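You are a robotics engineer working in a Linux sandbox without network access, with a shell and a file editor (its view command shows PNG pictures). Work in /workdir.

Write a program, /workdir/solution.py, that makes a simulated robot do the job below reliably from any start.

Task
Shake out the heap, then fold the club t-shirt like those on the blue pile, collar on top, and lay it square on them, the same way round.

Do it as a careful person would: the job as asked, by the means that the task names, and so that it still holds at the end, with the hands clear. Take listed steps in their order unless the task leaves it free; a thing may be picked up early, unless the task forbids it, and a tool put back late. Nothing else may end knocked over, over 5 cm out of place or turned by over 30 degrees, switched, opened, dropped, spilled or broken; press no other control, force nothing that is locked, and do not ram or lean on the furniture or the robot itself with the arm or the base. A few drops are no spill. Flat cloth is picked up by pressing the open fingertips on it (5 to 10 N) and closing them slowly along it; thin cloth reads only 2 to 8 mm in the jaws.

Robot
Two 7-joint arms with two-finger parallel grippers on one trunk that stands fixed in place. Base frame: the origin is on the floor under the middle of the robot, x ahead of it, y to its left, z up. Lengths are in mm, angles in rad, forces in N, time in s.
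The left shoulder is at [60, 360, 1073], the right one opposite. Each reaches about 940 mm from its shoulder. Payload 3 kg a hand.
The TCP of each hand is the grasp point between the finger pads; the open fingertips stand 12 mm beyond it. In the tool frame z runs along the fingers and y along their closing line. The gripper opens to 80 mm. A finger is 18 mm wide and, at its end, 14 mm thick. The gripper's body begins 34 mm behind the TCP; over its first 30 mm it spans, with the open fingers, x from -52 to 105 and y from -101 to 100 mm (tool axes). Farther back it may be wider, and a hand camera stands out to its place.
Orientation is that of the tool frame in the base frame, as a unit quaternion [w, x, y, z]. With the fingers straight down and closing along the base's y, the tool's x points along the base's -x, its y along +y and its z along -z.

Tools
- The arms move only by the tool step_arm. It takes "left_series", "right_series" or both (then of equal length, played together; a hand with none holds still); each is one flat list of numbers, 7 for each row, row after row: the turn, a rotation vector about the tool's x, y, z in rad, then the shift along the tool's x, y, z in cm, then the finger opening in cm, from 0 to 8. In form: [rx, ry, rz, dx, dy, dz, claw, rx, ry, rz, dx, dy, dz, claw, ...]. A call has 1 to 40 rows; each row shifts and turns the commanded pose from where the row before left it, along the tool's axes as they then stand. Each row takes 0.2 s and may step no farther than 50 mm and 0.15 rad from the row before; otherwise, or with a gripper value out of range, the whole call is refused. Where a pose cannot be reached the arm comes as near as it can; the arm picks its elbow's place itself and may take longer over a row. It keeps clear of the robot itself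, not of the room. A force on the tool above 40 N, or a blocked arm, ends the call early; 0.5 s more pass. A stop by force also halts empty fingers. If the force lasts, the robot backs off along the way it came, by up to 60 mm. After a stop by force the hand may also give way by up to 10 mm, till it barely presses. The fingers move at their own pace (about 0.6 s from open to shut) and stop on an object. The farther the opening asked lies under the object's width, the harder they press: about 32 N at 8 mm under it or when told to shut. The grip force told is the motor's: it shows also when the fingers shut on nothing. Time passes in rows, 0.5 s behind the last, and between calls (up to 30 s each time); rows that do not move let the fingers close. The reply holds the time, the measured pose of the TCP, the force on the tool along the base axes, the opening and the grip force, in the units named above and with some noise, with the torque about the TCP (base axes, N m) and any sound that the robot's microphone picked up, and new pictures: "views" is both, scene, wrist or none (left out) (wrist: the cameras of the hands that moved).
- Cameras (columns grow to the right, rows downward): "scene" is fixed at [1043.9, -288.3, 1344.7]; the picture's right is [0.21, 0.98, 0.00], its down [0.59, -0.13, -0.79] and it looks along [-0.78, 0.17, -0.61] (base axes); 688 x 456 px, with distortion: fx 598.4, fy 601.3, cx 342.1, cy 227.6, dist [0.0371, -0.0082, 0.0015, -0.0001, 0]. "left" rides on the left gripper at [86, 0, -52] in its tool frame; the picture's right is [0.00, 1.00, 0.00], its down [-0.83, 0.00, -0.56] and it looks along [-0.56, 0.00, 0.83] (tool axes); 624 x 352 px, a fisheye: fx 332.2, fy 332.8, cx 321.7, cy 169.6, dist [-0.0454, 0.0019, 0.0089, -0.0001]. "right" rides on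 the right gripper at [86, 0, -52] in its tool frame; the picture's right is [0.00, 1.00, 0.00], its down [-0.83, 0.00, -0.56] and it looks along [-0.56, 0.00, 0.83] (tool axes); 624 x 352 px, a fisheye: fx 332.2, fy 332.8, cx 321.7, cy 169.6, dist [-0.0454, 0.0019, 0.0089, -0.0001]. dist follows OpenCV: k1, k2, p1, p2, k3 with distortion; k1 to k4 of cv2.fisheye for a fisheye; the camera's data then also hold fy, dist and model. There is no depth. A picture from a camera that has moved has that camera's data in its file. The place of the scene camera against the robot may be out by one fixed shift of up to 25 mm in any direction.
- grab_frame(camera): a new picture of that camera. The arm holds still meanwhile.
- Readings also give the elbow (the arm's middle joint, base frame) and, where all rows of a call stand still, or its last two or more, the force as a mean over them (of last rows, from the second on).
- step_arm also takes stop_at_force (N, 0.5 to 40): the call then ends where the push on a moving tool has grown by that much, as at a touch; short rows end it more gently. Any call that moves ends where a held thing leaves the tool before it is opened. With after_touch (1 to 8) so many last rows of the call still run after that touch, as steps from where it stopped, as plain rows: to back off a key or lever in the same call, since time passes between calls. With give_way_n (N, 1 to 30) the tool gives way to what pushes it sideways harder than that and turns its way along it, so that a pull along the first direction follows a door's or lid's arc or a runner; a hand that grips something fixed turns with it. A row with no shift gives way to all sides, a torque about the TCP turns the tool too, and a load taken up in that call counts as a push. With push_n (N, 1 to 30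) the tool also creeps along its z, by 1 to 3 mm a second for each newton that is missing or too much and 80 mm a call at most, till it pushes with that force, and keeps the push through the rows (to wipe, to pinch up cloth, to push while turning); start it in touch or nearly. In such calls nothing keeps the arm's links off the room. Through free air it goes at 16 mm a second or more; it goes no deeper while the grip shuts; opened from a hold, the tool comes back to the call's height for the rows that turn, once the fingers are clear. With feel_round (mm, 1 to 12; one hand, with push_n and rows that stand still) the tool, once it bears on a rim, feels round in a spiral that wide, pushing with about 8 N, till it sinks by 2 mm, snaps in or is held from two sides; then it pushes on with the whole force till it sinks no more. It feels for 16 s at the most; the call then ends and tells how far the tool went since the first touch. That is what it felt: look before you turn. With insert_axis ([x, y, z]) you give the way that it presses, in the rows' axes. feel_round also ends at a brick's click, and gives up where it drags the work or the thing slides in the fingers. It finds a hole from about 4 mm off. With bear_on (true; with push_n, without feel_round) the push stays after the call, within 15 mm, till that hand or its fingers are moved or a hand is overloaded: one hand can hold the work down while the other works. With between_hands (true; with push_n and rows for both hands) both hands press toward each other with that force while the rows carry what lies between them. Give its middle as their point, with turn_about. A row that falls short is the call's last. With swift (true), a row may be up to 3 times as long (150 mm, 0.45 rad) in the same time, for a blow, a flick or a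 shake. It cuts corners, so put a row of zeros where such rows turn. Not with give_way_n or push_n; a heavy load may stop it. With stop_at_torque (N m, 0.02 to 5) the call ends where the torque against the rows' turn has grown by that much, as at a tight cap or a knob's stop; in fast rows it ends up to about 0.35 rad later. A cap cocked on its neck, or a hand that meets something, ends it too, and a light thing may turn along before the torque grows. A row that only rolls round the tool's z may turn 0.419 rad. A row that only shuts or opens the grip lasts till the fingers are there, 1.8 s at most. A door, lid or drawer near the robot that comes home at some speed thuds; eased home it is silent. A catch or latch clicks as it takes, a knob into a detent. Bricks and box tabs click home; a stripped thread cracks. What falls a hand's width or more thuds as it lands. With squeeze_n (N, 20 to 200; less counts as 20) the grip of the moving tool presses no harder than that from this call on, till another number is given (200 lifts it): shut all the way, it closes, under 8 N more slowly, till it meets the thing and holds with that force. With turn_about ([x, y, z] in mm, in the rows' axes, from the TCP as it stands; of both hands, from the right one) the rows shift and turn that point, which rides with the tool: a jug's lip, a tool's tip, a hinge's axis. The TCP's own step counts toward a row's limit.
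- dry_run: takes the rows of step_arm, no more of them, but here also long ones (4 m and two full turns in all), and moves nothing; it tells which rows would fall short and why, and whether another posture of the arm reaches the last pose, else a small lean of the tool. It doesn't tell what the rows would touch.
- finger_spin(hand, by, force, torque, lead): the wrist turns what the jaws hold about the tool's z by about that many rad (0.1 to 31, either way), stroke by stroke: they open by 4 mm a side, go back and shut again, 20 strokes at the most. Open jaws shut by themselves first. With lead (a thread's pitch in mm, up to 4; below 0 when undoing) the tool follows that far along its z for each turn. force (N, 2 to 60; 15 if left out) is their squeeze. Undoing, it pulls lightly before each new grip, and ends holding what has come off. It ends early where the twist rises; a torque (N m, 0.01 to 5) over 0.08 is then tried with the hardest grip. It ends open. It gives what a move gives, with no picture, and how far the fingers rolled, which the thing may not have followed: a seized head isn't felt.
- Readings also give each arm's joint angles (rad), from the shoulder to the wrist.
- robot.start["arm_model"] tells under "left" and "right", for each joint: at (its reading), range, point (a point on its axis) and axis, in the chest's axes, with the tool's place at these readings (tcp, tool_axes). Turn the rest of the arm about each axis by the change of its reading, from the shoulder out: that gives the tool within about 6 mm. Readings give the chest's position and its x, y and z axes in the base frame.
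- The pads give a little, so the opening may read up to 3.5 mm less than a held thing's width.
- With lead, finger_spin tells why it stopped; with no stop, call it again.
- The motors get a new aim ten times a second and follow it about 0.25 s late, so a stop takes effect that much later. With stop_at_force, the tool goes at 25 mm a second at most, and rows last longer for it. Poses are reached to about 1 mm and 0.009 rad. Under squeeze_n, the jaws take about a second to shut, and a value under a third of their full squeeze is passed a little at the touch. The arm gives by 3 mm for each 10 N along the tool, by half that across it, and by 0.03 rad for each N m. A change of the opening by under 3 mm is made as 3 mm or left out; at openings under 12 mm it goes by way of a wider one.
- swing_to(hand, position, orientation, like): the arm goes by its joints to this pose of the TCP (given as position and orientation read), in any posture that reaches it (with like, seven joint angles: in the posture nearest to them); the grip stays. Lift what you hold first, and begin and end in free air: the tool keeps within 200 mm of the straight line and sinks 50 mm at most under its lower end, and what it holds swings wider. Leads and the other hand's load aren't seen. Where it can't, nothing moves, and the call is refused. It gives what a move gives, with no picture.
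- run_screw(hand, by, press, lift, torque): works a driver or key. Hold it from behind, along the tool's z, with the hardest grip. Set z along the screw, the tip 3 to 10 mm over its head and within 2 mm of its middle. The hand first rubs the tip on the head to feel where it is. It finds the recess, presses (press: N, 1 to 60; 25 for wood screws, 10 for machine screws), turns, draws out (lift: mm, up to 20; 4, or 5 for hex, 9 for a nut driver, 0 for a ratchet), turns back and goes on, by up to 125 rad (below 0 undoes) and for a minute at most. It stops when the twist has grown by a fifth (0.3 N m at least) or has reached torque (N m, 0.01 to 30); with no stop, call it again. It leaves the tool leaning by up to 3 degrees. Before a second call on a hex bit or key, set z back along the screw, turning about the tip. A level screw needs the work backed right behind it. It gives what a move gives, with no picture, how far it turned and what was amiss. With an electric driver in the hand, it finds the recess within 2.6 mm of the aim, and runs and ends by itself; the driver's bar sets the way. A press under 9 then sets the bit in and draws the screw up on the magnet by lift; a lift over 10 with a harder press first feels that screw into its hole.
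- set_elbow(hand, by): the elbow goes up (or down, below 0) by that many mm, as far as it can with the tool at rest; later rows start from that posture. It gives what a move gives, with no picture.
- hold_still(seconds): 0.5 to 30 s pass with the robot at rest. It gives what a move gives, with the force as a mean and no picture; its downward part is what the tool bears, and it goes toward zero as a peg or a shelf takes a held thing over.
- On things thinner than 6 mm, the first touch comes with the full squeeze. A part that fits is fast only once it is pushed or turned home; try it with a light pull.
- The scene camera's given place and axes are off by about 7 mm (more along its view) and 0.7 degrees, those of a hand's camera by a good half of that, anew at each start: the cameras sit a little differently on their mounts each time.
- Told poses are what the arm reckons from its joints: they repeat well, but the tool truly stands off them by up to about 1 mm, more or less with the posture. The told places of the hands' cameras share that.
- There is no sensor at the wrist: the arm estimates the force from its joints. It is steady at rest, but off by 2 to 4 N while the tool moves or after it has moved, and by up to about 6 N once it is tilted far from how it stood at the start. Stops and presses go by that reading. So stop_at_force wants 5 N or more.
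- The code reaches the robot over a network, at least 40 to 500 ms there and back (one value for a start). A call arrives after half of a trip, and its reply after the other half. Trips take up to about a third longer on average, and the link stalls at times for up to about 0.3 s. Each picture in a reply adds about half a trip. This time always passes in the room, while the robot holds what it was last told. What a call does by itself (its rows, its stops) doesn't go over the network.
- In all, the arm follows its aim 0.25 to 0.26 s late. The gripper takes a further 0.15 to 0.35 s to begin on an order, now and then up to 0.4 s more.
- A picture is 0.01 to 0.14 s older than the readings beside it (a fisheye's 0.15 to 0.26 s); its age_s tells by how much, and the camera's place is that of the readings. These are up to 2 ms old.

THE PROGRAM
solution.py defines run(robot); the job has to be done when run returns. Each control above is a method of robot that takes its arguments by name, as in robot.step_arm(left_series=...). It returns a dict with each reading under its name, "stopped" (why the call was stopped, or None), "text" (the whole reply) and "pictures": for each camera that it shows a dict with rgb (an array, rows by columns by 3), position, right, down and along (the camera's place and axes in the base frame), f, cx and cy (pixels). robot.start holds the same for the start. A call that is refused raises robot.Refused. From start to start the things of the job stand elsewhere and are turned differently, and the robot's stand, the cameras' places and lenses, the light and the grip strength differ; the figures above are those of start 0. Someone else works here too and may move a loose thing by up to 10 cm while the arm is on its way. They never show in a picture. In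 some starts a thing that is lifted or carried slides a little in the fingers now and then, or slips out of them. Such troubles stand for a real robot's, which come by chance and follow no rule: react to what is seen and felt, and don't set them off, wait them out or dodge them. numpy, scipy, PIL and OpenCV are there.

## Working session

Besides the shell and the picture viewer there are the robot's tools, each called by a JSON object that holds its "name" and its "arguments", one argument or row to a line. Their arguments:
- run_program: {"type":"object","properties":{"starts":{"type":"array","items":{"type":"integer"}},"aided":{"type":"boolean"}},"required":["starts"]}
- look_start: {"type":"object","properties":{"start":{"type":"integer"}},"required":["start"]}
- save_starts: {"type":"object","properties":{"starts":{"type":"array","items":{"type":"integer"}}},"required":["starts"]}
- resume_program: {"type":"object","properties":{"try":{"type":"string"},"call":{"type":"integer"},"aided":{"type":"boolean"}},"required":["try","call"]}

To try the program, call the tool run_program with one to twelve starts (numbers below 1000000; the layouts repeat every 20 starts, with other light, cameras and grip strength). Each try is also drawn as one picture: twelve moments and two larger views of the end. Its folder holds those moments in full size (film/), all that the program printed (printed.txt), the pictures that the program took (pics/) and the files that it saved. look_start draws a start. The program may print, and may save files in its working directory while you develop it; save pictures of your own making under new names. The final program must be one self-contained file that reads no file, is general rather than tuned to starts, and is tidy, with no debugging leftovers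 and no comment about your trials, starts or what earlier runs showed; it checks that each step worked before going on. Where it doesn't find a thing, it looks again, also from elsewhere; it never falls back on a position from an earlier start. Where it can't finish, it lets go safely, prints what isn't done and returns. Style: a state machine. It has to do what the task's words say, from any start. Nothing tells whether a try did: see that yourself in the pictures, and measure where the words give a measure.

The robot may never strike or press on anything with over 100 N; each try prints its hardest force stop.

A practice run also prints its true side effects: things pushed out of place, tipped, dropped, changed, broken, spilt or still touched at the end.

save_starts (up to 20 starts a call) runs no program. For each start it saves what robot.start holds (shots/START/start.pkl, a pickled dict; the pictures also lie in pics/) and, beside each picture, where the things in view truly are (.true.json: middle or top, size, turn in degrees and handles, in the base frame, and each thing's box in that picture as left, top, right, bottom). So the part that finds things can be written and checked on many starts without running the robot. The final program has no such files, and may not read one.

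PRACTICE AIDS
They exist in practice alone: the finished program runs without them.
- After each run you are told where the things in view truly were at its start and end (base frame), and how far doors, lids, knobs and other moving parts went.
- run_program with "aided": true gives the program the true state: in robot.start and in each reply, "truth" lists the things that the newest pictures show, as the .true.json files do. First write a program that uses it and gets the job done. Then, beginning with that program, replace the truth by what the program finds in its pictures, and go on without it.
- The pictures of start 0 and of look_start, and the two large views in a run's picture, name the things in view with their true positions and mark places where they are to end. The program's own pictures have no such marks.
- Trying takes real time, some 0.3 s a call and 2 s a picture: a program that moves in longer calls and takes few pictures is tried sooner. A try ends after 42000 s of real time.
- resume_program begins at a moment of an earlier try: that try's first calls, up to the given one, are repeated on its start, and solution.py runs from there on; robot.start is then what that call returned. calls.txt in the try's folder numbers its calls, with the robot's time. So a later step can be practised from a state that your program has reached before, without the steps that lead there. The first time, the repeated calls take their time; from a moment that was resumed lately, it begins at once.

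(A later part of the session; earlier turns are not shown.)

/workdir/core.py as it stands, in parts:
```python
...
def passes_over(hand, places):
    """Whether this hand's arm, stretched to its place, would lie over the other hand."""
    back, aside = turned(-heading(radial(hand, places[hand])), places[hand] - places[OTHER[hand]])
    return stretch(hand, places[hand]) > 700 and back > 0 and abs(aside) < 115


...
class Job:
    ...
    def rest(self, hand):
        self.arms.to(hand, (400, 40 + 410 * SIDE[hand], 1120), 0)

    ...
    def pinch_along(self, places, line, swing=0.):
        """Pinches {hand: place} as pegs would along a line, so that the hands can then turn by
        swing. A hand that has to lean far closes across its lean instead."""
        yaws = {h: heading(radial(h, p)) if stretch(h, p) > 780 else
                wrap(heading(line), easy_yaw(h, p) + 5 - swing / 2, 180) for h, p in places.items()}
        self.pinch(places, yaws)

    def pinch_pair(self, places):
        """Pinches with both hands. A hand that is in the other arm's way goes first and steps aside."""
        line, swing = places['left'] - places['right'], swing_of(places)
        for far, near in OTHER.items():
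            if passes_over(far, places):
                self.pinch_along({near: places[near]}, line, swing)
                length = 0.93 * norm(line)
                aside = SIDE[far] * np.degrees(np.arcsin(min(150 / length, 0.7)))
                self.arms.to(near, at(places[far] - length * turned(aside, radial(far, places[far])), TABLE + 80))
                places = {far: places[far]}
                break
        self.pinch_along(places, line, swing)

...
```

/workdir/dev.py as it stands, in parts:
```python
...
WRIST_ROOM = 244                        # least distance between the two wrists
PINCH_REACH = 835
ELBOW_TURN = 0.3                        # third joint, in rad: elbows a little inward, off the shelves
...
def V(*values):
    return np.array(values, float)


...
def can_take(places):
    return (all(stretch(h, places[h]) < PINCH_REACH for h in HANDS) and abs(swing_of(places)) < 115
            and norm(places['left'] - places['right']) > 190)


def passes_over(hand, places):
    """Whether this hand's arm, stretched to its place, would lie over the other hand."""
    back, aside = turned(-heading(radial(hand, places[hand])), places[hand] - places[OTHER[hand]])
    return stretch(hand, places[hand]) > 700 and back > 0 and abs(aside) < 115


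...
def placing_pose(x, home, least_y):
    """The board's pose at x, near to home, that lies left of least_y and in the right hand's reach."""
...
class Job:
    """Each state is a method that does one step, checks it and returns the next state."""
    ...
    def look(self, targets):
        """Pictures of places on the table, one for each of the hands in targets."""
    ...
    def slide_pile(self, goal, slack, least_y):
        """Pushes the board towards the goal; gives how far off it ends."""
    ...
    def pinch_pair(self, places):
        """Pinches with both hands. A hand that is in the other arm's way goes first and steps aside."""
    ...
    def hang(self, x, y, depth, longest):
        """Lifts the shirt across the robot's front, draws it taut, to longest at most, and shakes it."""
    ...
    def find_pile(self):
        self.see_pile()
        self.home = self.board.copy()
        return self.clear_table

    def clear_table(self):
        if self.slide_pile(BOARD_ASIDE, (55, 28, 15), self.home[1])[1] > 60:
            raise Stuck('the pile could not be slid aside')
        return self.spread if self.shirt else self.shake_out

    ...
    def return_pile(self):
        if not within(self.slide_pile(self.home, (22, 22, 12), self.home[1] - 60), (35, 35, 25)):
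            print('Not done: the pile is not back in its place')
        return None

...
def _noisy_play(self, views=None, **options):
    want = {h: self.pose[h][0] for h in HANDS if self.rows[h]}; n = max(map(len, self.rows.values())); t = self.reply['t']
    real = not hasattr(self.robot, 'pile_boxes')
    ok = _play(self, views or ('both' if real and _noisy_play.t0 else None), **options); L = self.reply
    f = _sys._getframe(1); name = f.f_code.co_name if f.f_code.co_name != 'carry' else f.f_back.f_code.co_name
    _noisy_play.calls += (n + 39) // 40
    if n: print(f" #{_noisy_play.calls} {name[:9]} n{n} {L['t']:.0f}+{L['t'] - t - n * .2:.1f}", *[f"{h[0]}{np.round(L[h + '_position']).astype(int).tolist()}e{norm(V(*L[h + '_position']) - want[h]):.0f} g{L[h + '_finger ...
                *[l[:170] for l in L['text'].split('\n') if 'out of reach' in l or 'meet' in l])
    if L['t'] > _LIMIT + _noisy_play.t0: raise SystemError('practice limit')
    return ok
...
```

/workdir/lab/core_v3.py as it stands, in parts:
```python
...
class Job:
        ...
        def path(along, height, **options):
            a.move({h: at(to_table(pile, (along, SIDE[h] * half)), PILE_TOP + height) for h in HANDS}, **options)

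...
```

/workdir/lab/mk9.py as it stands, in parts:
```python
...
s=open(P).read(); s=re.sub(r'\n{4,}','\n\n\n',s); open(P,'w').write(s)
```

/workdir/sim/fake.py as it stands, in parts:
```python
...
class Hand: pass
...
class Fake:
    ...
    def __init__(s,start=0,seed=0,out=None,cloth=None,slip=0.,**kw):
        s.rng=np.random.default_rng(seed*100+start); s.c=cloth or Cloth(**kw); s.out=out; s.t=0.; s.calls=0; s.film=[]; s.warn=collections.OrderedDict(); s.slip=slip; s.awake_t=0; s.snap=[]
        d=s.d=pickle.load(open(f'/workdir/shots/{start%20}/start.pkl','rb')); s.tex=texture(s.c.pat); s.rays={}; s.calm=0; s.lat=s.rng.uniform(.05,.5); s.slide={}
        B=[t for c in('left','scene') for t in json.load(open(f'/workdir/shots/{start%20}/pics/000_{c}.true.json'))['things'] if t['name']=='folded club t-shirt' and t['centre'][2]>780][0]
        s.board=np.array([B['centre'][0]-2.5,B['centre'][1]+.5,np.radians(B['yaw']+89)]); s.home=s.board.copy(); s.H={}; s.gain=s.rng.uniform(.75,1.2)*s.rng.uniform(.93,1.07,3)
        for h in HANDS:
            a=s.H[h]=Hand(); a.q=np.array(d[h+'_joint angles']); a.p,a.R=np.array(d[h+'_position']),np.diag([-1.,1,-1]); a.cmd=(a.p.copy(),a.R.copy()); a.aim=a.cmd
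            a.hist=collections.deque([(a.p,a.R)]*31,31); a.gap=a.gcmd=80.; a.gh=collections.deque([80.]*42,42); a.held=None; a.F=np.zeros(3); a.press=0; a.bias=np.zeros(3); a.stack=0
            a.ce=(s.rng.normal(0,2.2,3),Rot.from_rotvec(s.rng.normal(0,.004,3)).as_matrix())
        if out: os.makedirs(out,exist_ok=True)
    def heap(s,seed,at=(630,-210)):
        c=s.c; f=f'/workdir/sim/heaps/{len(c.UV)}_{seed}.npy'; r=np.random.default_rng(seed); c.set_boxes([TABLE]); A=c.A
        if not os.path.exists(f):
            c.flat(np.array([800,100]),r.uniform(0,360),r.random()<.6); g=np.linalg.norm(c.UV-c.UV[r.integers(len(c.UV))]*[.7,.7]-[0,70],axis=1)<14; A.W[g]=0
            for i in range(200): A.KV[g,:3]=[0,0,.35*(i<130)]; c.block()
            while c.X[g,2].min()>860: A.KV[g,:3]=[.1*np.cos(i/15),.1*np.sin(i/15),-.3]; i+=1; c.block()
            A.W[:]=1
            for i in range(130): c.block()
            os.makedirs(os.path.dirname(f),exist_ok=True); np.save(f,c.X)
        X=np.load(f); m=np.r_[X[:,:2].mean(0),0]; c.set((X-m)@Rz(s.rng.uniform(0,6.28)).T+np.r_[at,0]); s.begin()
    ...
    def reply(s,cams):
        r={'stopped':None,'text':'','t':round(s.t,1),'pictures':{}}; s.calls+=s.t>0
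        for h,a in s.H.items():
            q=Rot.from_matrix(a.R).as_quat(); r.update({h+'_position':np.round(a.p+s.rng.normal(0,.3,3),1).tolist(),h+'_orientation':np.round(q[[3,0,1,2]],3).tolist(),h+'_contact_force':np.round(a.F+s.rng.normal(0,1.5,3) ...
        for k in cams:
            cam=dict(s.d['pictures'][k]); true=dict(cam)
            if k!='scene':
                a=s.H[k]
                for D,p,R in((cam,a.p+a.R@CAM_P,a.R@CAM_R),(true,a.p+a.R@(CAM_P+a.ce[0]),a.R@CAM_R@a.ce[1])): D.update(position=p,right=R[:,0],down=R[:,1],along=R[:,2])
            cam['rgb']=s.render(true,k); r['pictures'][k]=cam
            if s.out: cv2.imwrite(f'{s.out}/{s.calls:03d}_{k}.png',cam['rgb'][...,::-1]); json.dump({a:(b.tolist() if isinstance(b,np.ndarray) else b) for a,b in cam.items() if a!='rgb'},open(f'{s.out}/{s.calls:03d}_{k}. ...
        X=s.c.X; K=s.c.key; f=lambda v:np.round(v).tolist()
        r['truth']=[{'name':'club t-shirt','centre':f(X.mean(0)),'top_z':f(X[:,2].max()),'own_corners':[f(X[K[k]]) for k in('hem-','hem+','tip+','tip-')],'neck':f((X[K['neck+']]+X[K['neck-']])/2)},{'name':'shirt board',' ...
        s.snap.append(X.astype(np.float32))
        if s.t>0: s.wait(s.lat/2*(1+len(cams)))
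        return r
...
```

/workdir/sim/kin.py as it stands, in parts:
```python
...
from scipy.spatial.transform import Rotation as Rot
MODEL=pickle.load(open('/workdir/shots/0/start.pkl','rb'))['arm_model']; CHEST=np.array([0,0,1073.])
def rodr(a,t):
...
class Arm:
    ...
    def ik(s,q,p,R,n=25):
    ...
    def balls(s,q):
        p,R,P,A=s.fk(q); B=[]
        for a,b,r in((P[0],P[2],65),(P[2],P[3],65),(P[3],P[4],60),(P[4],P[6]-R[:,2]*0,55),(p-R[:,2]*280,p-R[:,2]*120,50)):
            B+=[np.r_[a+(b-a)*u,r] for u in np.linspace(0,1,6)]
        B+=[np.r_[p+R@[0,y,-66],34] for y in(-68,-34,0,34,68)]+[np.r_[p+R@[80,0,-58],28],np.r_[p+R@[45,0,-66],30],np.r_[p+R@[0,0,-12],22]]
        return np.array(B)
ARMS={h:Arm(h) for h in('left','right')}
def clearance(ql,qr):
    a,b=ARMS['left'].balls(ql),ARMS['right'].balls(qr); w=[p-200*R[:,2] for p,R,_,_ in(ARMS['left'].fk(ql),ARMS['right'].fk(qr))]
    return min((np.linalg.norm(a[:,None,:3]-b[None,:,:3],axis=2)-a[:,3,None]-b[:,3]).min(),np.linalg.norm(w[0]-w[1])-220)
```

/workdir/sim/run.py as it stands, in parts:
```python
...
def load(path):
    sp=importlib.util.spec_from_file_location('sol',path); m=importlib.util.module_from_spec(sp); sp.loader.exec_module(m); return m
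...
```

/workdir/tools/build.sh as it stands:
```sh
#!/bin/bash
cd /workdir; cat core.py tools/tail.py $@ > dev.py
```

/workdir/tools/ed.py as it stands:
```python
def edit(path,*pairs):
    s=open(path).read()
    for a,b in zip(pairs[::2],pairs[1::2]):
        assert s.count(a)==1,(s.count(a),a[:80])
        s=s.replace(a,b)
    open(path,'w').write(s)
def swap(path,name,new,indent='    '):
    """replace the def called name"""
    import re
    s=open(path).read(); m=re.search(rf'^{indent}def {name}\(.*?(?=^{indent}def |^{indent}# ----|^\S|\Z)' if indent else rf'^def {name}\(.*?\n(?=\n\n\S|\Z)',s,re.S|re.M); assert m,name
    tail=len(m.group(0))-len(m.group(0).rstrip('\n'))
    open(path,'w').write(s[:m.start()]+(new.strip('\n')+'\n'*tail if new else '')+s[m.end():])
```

View /workdir/view/a.png

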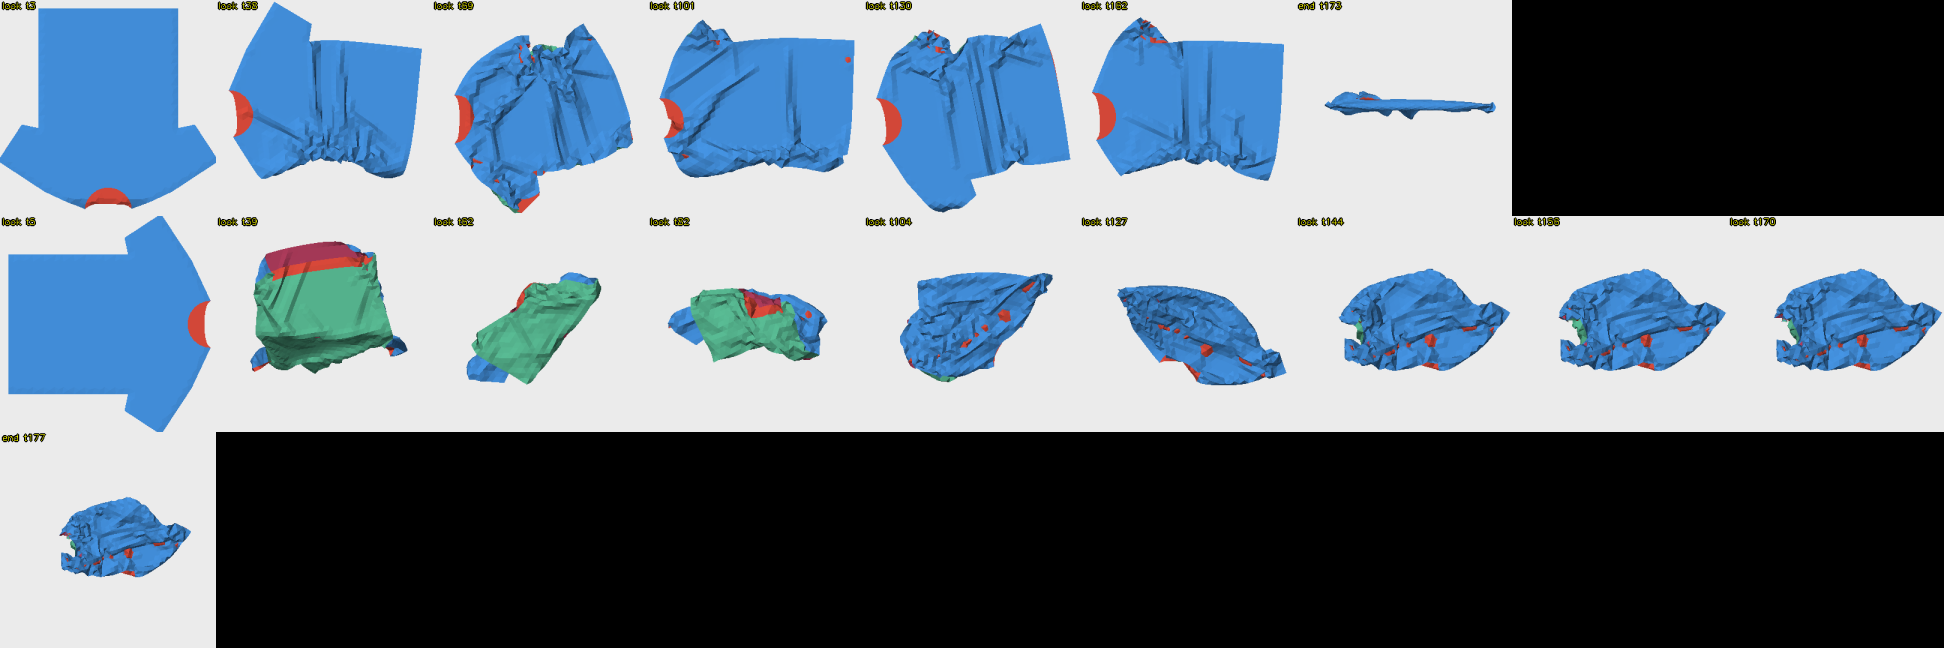

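```bash
cd /workdir; sed -n 96,158p sim/fake.py | cut -c1-280; grep -n "def clearance" -A16 sim/kin.py | cut -c1-220
```

```text
                    T=a.L0.copy(); k=min(1,(a.gap+5)/(a.g0+5)); f=a.g0/2+2; y=np.abs(T[:,1])
                    if a.flat:
                        k=max(k,.25); ridge=np.maximum(f-y,0)*np.sqrt(1-k*k); T[:,1]=np.sign(T[:,1])*(np.minimum(y,f)*k+np.maximum(y-f,0)); T[:,2]-=ridge
                    else: T[:,1]*=max(k,.3)
                    A.KV[a.held,:3]=(p+T@R.T-X[a.held])/12
                    m=np.isin(c.E,a.held); k=m[:,0]!=m[:,1]; e=c.E[k]; sg=np.where(m[k,0],1,-1)[:,None]; d=(X[e[:,1]]-X[e[:,0]])*sg; l=np.linalg.norm(d,axis=1)
                    a.F+=((np.maximum(l-c.EL[k],0)/l)[:,None]*d).sum(0)*.3; near=True
            if ((np.abs(L[:,0])<120)&(np.abs(L[:,1])<120)&(L[:,2]<40)).any():
                near=True
                for k,(o,n) in enumerate(zip(old,s.hand_boxes(a))):
                    if k>=2 or a.held is None and not os.environ.get('GHOST') and (p[2]>=900 or a.press<-25 or a.gap>25 and s.t-getattr(a,'free_t',-9)<3 and p[2]-12>s.support(p[None])[0]+5): B.append((o[0],n[1],n[2]+2,n[0]-o[0],.5))
        mv=np.r_[s.board[:2]-b0[:2],0]; B+=[(c0-mv,R,hf+1.1,mv,.7) for c0,R,hf in s.pile_boxes()]
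        s.calm=0 if near or np.abs(mv).max()>0 and (np.linalg.norm(X[:,:2]-s.board[:2],axis=1)<200).any() else s.calm+1
        if s.calm<60: c.set_boxes(B); c.block(); s.awake_t+=BL
        else: A.V[:]=0
        s.t+=BL
        if s.out and int(s.t/1.5)>=len(s.film): s.film.append(s.overview())
    def wait(s,t):
        for i in range(int(round(t/BL))): s.tick()
    def plan(s,kw):
        out={}
        for h in HANDS:
            if kw.get(h+'_series') is not None:
                p,R=s.H[h].cmd; q=s.H[h].q; out[h]=[]; rows=np.array(kw[h+'_series'],float).reshape(-1,7); k=3 if kw.get('swift') else 1
                if not 0<len(rows)<=40: raise Refused('rows')
                for r in rows:
                    if not kw.get('dry') and(np.linalg.norm(r[3:6])>5*k+1e-6 or np.linalg.norm(r[:3])>.15*k+1e-6 or not 0<=r[6]<=8): raise Refused(f'row too long {r}')
                    p=p+R@r[3:6]*10; R=R@Rot.from_rotvec(r[:3]).as_matrix(); q0=q; q,ep,er=ARMS[h].ik(q,p,R); got=(p,R) if ep<2 and er<.02 else ARMS[h].fk(q)[:2]
                    out[h].append((got,r[6]*10,q,(p,R),ep,er,np.abs(q-q0).max(),np.linalg.norm(r[3:6])*10))
        if len({len(v) for v in out.values()})!=1: raise Refused('lengths')
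        return out
    def step_arm(s,**kw):
        P=s.plan(kw); s.wait(s.lat/2); stop=None; F0={h:s.H[h].F.copy() for h in P}; n=len(next(iter(P.values()))); sf=kw.get('stop_at_force'); off={h:np.zeros(3) for h in P}
        if kw.get('push_n'):
            for i in range(250):
                for h in P:
                    a=s.H[h]; d=np.clip((kw['push_n']-a.F[2])*.03,-.2,.2)*a.R[:,2]; off[h]+=d; a.aim=(a.aim[0]+d,a.aim[1])
                s.tick()
                if all(abs(s.H[h].F[2]-kw['push_n'])<2 for h in P): break
        for k in range(n):
            m=int(max([17]+[P[h][k][6]/2.2/BL for h in P]+[P[h][k][7]/25/BL for h in P if sf])); A0={h:s.H[h].aim for h in P}; rv={}
            for h in P:
                got,g,q,cmd,ep,er,_,l=P[h][k]; a=s.H[h]; a.q=q; a.cmd=(got[0]+off[h],got[1]); rv[h]=Rot.from_matrix(A0[h][1].T@got[1]).as_rotvec()
                if l<.3 and abs(g-a.gcmd)>3 and np.abs(rv[h]).max()<.004: m=max(m,int((.5+abs(g-a.gap)/133)/BL))
                a.gcmd=g
                if ep>4 or er>.04: s.say(f'short {h} call {s.calls+1}',f'row {k} by {ep:.0f} mm {er:.2f} rad at {np.round(cmd[0])} q {np.round(q,2)}')
            cl=clearance(s.H['left'].q,s.H['right'].q)
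            if cl<15: s.say(f'arms close call {s.calls+1}',f'row {k} {cl:.0f}')
            for h in P:
                b=ARMS[h].balls(s.H[h].q)
                if (b[:,1]-b[:,3]).min()<-560 or (b[:,1]+b[:,3]).max()>760: s.say(f'shelf {h} call {s.calls+1}',f'row {k}')
            for j in range(1,m+1):
                for h in P: s.H[h].aim=(A0[h][0]+(P[h][k][0][0]+off[h]-A0[h][0])*j/m,A0[h][1]@rodr(rv[h]/(np.linalg.norm(rv[h])+1e-12),np.linalg.norm(rv[h])*j/m))
                s.tick()
                for h in P:
                    f=np.linalg.norm(s.H[h].F-F0[h])
                    if sf and f>sf: stop=f'stopped in row {k+1} ({h} hand): the force on the tool changed by as much as was asked'
                    if np.linalg.norm(s.H[h].F)>40: stop=f'stopped in row {k+1} ({h} hand): the force on the tool passed its limit'; s.say('force stop',h)
                if stop: break
            if stop:
                for h in P: a=s.H[h]; a.aim=a.cmd=(a.p.copy(),a.R.copy())
                break
        s.wait(.5); v=kw.get('views'); r=s.reply((['scene'] if v in('scene','both') else [])+(list(P) if v in('wrist','both') else [])); r['stopped']=stop; return r
32:def clearance(ql,qr):
33-    a,b=ARMS['left'].balls(ql),ARMS['right'].balls(qr); w=[p-200*R[:,2] for p,R,_,_ in(ARMS['left'].fk(ql),ARMS['right'].fk(qr))]
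34-    return min((np.linalg.norm(a[:,None,:3]-b[None,:,:3],axis=2)-a[:,3,None]-b[:,3]).min(),np.linalg.norm(w[0]-w[1])-220)
```

```bash
cd /workdir; cat > lab/dummy.py <<'EOF'
"""kinematics only robot: every shut hand holds"""
import sys,pickle; sys.path[:0]=['/workdir/sim','/workdir']
from kin import *; import numpy as np
from scipy.spatial.transform import Rotation as Rot
import fake
class Dummy:
    Refused=fake.Refused
    def __init__(s):
        d=pickle.load(open('/workdir/shots/0/start.pkl','rb')); s.H={}; s.t=0; s.log=[]
        for h in ARMS:
            a=s.H[h]=fake.Hand(); a.q=np.array(d[h+'_joint angles']); a.cmd=(np.array(d[h+'_position']),np.diag([-1.,1,-1])); a.got=a.cmd; a.g=80
        s.start=s.reply()
    plan=fake.Fake.plan
    def reply(s):
        r={'stopped':None,'text':'','t':s.t,'pictures':{'left':None,'right':None}}
        for h,a in s.H.items(): q=Rot.from_matrix(a.got[1]).as_quat(); r.update({h+'_position':a.got[0].tolist(),h+'_orientation':q[[3,0,1,2]].tolist(),h+'_finger_gap':max(a.g,3.5),h+'_joint angles':a.q.tolist()})
        return r
    def step_arm(s,**kw):
        P=s.plan(kw); n=len(next(iter(P.values()))); cl=[]; ep=0; ymin=0; low=1e9
        for k in range(n):
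            for h in P:
                a=s.H[h]; a.got,a.g,a.q,_,e,er=P[h][k][:6]; a.cmd=a.got; ep=max(ep,e+100*er); b=ARMS[h].balls(a.q); ymin=min(ymin,(b[:,1]-b[:,3]).min())
                p,R=a.got; low=min(low,*((p+R@c)[2] for c in([0,100,-34],[0,-100,-34],[105,0,-34],[-52,0,-34])))
            cl.append(clearance(s.H['left'].q,s.H['right'].q))
        s.t+=n*.2+.6; s.log.append(f'[n{n} cl{min(cl):.0f}@{np.argmin(cl)}'+(f' SHORT{ep:.0f}' if ep>4 else '')+(f' Y{ymin:.0f}' if ymin<-530 else '')+(f' LOW{low:.0f}' if low<765 else '')+']'); return s.reply()
    def swing_to(s,hand,position,orientation,like):
        a=s.H[hand]; w,x,y,z=orientation; R=Rot.from_quat([x,y,z,w]).as_matrix(); p=np.array(position); a.q,e,_=ARMS[hand].ik(np.array(like),p,R,80); a.cmd=a.got=(p,R); return s.reply()
EOF
cat > lab/seq.py <<'EOF'
from dummy import *; import core as m; V=m.V
T={'left':(630,30),'right':(630,-230)}
for l,r in (((466,-203),(842,-201)),((470,-198),(855,-207)),((492,-245),(842,-201)),((445,-150),(830,-160)),((507,-260),(806,-260)),((837,146),(548,149)),((837,146),(520,149)),((760,120),(460,110)),((800,180),(500,140)),((842,100),(466,95)),((550,-197),(775,-358)),((509,-202),(781,-395)),((542,-98),(781,-395)),((788,150),(551,-19)),((740,-100),(500,-230)),((470,-280),(760,-290))):
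  for away in (1,0):
    R=Dummy(); j=m.Job(R); j.look(T); R.log=[]; P={'left':V(*l),'right':V(*r)}
    if not m.can_take(P): print(l,r,'no'); break
    j.pinch_pair(P); j.hang(*((480,-55,445,400) if away else (680,-110,400,400))); (j.lay_away if away else j.lay_back)(400); j.look(T)
    print(l,r,[h for h in m.HANDS if m.passes_over(h,P)],*R.log)
EOF
cd lab; python3 seq.py
```

```text
(466, -203) (842, -201) ['right'] [n15 cl-16@5] [n20 cl45@19] [n14 cl63@0] [n3 cl138@0] [n10 cl164@7] [n22 cl159@19 LOW763] [n17 cl40@16 LOW763]
(466, -203) (842, -201) ['right'] [n15 cl-16@5] [n20 cl45@19] [n13 cl66@0] [n3 cl138@0] [n10 cl164@3] [n24 cl164@20 LOW763] [n16 cl40@15 LOW763]
(470, -198) (855, -207) ['right'] [n15 cl-15@5] [n19 cl45@17 LOW761] [n15 cl64@0] [n2 cl153@0] [n10 cl164@7] [n22 cl159@19 LOW763] [n17 cl40@16 LOW763]
(470, -198) (855, -207) ['right'] [n15 cl-15@5] [n19 cl45@17 LOW761] [n13 cl70@0] [n2 cl153@0] [n10 cl164@3] [n24 cl164@20 LOW763] [n16 cl40@15 LOW763]
(492, -245) (842, -201) ['right'] [n15 cl-42@5] [n20 cl43@12] [n14 cl63@0] [n3 cl124@0] [n10 cl164@7] [n22 cl159@19 LOW764] [n17 cl40@16 LOW764]
(492, -245) (842, -201) ['right'] [n15 cl-42@5] [n20 cl43@12] [n13 cl63@0] [n3 cl124@0] [n10 cl164@3] [n24 cl164@20 LOW764] [n15 cl40@14 LOW764]
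(445, -150) (830, -160) ['right'] [n15 cl16@5] [n19 cl45@18] [n14 cl63@0] [n2 cl153@0] [n10 cl164@7] [n22 cl159@19 LOW762] [n17 cl40@16 LOW762]
(445, -150) (830, -160) ['right'] [n15 cl16@5] [n19 cl45@18] [n13 cl70@0] [n2 cl153@0] [n10 cl164@3] [n24 cl164@20 LOW762] [n16 cl40@15 LOW762]
(507, -260) (806, -260) ['right'] [n16 cl-49@5] [n18 cl14@5] [n13 cl44@10] [n5 cl73@0] [n10 cl164@7] [n22 cl159@19 LOW765] [n17 cl40@16 LOW765]
(507, -260) (806, -260) ['right'] [n16 cl-49@5] [n18 cl14@5] [n12 cl44@9] [n5 cl77@0] [n10 cl164@3] [n24 cl164@19 LOW765] [n14 cl40@13 LOW765]
(837, 146) (548, 149) ['left'] [n17 cl-61@5] [n20 cl-37@6 LOW762] [n14 cl29@0] [n5 cl66@0] [n10 cl164@7] [n22 cl159@19 LOW764] [n17 cl40@16 LOW764]
(837, 146) (548, 149) ['left'] [n17 cl-61@5] [n20 cl-37@6 LOW762] [n13 cl29@1] [n5 cl69@0] [n10 cl164@7] [n24 cl164@18 LOW764] [n15 cl40@14 LOW764]
(837, 146) (520, 149) ['left'] [n17 cl-69@5] [n20 cl-32@6 LOW761] [n14 cl53@0] [n4 cl92@0] [n10 cl164@7] [n22 cl159@19 LOW763] [n17 cl40@16 LOW763]
(837, 146) (520, 149) ['left'] [n17 cl-69@5] [n20 cl-32@6 LOW761] [n13 cl44@0] [n4 cl94@0] [n10 cl164@7] [n24 cl164@18 LOW763] [n16 cl40@15 LOW763]
(760, 120) (460, 110) ['left'] [n16 cl-51@5] [n29 cl8@9] [n14 cl44@11] [n5 cl74@0] [n10 cl164@7] [n22 cl159@19 LOW762] [n20 cl40@19 LOW762]
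(760, 120) (460, 110) ['left'] [n16 cl-51@5] [n29 cl8@9] [n14 cl44@11] [n5 cl78@0] [n10 cl164@7] [n24 cl164@18 LOW762] [n19 cl40@18 LOW762]
(800, 180) (500, 140) ['left'] [n17 cl-68@5] [n28 cl-5@9] [n13 cl47@10] [n5 cl76@0] [n10 cl164@7] [n22 cl159@19 LOW762] [n20 cl40@19 LOW762]
(800, 180) (500, 140) ['left'] [n17 cl-68@5] [n28 cl-5@9] [n13 cl47@10] [n5 cl79@0] [n10 cl164@7] [n24 cl164@18 LOW762] [n19 cl40@18 LOW762]
(842, 100) (466, 95) [] [n16 cl15@14 LOW750] [n17 cl37@0] [n2 cl160@0] [n10 cl164@2] [n22 cl159@19 LOW762] [n18 cl40@17 LOW762]
(842, 100) (466, 95) [] [n16 cl15@14 LOW750] [n15 cl51@0] [n2 cl160@0] [n10 cl164@7] [n24 cl164@18 LOW762] [n17 cl40@16 LOW762]
(550, -197) (775, -358) [] [n15 cl25@3] [n14 cl38@10] [n5 cl69@0] [n10 cl164@2] [n22 cl159@19 LOW762] [n19 cl40@18 LOW762]
(550, -197) (775, -358) [] [n15 cl25@3] [n11 cl38@7] [n5 cl73@0] [n10 cl164@3] [n24 cl164@19 LOW762] [n17 cl40@16 LOW762]
(509, -202) (781, -395) [] [n16 cl33@1] [n14 cl93@9] [n3 cl126@0] [n10 cl164@2] [n22 cl159@19 LOW762] [n19 cl40@18 LOW762]
(509, -202) (781, -395) [] [n16 cl33@1] [n12 cl93@8] [n3 cl126@0] [n10 cl164@3] [n24 cl164@19 LOW762] [n17 cl40@16 LOW762]
(542, -98) (781, -395) [] [n16 cl44@0] [n13 cl144@9] [n2 cl163@0] [n10 cl164@2] [n22 cl159@19 LOW762] [n19 cl40@18 LOW762]
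(542, -98) (781, -395) [] [n16 cl44@0] [n11 cl144@8] [n2 cl163@0] [n10 cl164@3] [n24 cl164@19 LOW762] [n17 cl40@16 LOW762]
(788, 150) (551, -19) [] [n23 cl24@7] [n12 cl52@8] [n5 cl81@0] [n10 cl164@7] [n22 cl159@19 LOW762] [n18 cl40@17 LOW762]
(788, 150) (551, -19) [] [n23 cl24@7] [n11 cl52@7] [n5 cl84@0] [n10 cl164@7] [n24 cl164@18 LOW762] [n17 cl40@16 LOW762]
(740, -100) (500, -230) [] [n16 cl25@6 LOW750] [n14 cl35@0] [n5 cl66@0] [n10 cl164@7] [n22 cl159@19 LOW762] [n18 cl40@17 LOW762]
(740, -100) (500, -230) [] [n16 cl25@6 LOW750] [n13 cl33@0] [n5 cl70@0] [n10 cl164@7] [n24 cl164@18 LOW762] [n17 cl40@16 LOW762]
(470, -280) (760, -290) ['right'] [n16 cl-49@5] [n18 cl20@6] [n13 cl37@10] [n5 cl67@0] [n10 cl164@7] [n22 cl159@19] [n17 cl40@16]
(470, -280) (760, -290) ['right'] [n16 cl-49@5] [n18 cl20@6] [n12 cl37@9] [n5 cl70@0] [n10 cl164@3] [n24 cl164@19] [n14 cl40@13]
```

```bash
cd /workdir; python3 - <<'EOF'
import sys; sys.path.insert(0,'tools')
from ed import *
edit('core.py',"""                self.pinch_along({near: places[near]}, line, swing)
""","""                self.rest(far)
                self.pinch_along({near: places[near]}, line, swing)
""","back > 0 and abs(aside) < 115","back > 0 and abs(aside) < 130","np.arcsin(min(150 / length, 0.7))","np.arcsin(min(170 / length, 0.7))")
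EOF
cd lab; sed -i 's/for away in (1,0)/for away in (1,)/' seq.py; python3 seq.py
```

```text
(466, -203) (842, -201) ['right'] [n20 cl68@14] [n21 cl39@9] [n14 cl78@0] [n3 cl138@0] [n10 cl164@7] [n22 cl159@19 LOW763] [n17 cl40@16 LOW763]
(470, -198) (855, -207) ['right'] [n20 cl71@0] [n21 cl40@9 LOW761] [n15 cl83@0] [n2 cl153@0] [n10 cl164@7] [n22 cl159@19 LOW763] [n17 cl40@16 LOW763]
(492, -245) (842, -201) ['right'] [n20 cl59@13] [n22 cl29@11] [n14 cl76@0] [n3 cl124@0] [n10 cl164@7] [n22 cl159@19] [n17 cl40@16]
(445, -150) (830, -160) ['right'] [n20 cl71@0] [n20 cl47@8] [n14 cl82@0] [n2 cl153@0] [n10 cl164@7] [n22 cl159@19 LOW763] [n17 cl40@16 LOW763]
(507, -260) (806, -260) ['right'] [n21 cl62@14] [n20 cl22@9] [n13 cl41@9] [n5 cl73@0] [n10 cl164@7] [n22 cl159@19] [n17 cl40@16]
(837, 146) (548, 149) ['left'] [n27 cl83@0] [n22 cl21@12 LOW761] [n14 cl30@0] [n5 cl66@0] [n10 cl164@7] [n22 cl159@19 LOW765] [n17 cl40@16 LOW765]
(837, 146) (520, 149) ['left'] [n27 cl83@0] [n22 cl28@12 LOW761] [n14 cl54@0] [n4 cl92@0] [n10 cl164@7] [n22 cl159@19 LOW764] [n17 cl40@16 LOW764]
(760, 120) (460, 110) ['left'] [n26 cl83@0] [n30 cl33@19] [n13 cl44@10] [n5 cl74@0] [n10 cl164@7] [n22 cl159@19 LOW763] [n20 cl40@19 LOW763]
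(800, 180) (500, 140) ['left'] [n27 cl83@0] [n28 cl29@17] [n13 cl47@10] [n5 cl76@0] [n10 cl164@7] [n22 cl159@19 LOW763] [n20 cl40@19 LOW763]
(842, 100) (466, 95) ['left'] [n26 cl83@0] [n21 cl59@11 LOW750] [n15 cl80@0] [n3 cl138@0] [n10 cl164@7] [n22 cl159@19 LOW762] [n17 cl40@16 LOW762]
(550, -197) (775, -358) [] [n15 cl25@3] [n14 cl38@10] [n5 cl69@0] [n10 cl164@2] [n22 cl159@19 LOW762] [n19 cl40@18 LOW762]
(509, -202) (781, -395) [] [n16 cl33@1] [n14 cl93@9] [n3 cl126@0] [n10 cl164@2] [n22 cl159@19 LOW762] [n19 cl40@18 LOW762]
(542, -98) (781, -395) [] [n16 cl44@0] [n13 cl144@9] [n2 cl163@0] [n10 cl164@2] [n22 cl159@19 LOW762] [n19 cl40@18 LOW762]
(788, 150) (551, -19) [] [n23 cl24@7] [n12 cl52@8] [n5 cl81@0] [n10 cl164@7] [n22 cl159@19 LOW762] [n18 cl40@17 LOW762]
(740, -100) (500, -230) [] [n16 cl25@6 LOW750] [n14 cl35@0] [n5 cl66@0] [n10 cl164@7] [n22 cl159@19 LOW762] [n18 cl40@17 LOW762]
(470, -280) (760, -290) ['right'] [n21 cl28@14] [n19 cl21@9] [n12 cl34@8] [n5 cl67@0] [n10 cl164@7] [n22 cl159@19] [n17 cl40@16]
```

```bash
cd /workdir; sed -i 's/^PINCH_REACH = 835/PINCH_REACH = 826/' core.py; python3 - <<'EOF'
import json
for s in range(20):
    B=[t for c in('left','scene') for t in json.load(open(f'/workdir/shots/{s}/pics/000_{c}.true.json'))['things'] if t['name']=='folded club t-shirt' and t['centre'][2]>780][0]
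    print(s,B['centre'][:2],round(B['yaw']+90),end=' | ')
EOF
cat > tools/pushtest.py <<'EOF'


def run(robot):
    j = Job(robot); j.find_pile(); j.clear_table()
    goal = placing_pose(j.board[0], j.home, 190); print('goal', goal.round(), 'home', j.home.round())
    j.slide_pile(goal, (40, 20, 12), goal[1] - 12)
    push = j.push
    def loaded(*a):
        j.placed = True
        try: return push(*a)
        finally: j.placed = False
    j.push = loaded
    j.return_pile()
EOF
tools/build.sh tools/pushtest.py; sed -i 's/^    if n: print/    if n and (L["stopped"] or not ok): print/' dev.py; cp dev.py solution.py
```

```text
0 [639.0, 104.0] -15 | 1 [656.0, 132.0] 27 | 2 [602.0, 203.0] 2 | 3 [666.0, 132.0] -11 | 4 [684.0, 140.0] -12 | 5 [648.0, 165.0] -15 | 6 [637.0, 82.0] 15 | 7 [681.0, 192.0] 11 | 8 [681.0, 197.0] -8 | 9 [651.0, 132.0] -23 | 10 [682.0, 128.0] 26 | 11 [656.0, 214.0] -8 | 12 [658.0, 124.0] 22 | 13 [617.0, 173.0] 1 | 14 [644.0, 111.0] 23 | 15 [637.0, 87.0] -3 | 16 [636.0, 97.0] 18 | 17 [632.0, 125.0] 18 | 18 [648.0, 224.0] 14 | 19 [679.0, 178.0] 21 | 
```

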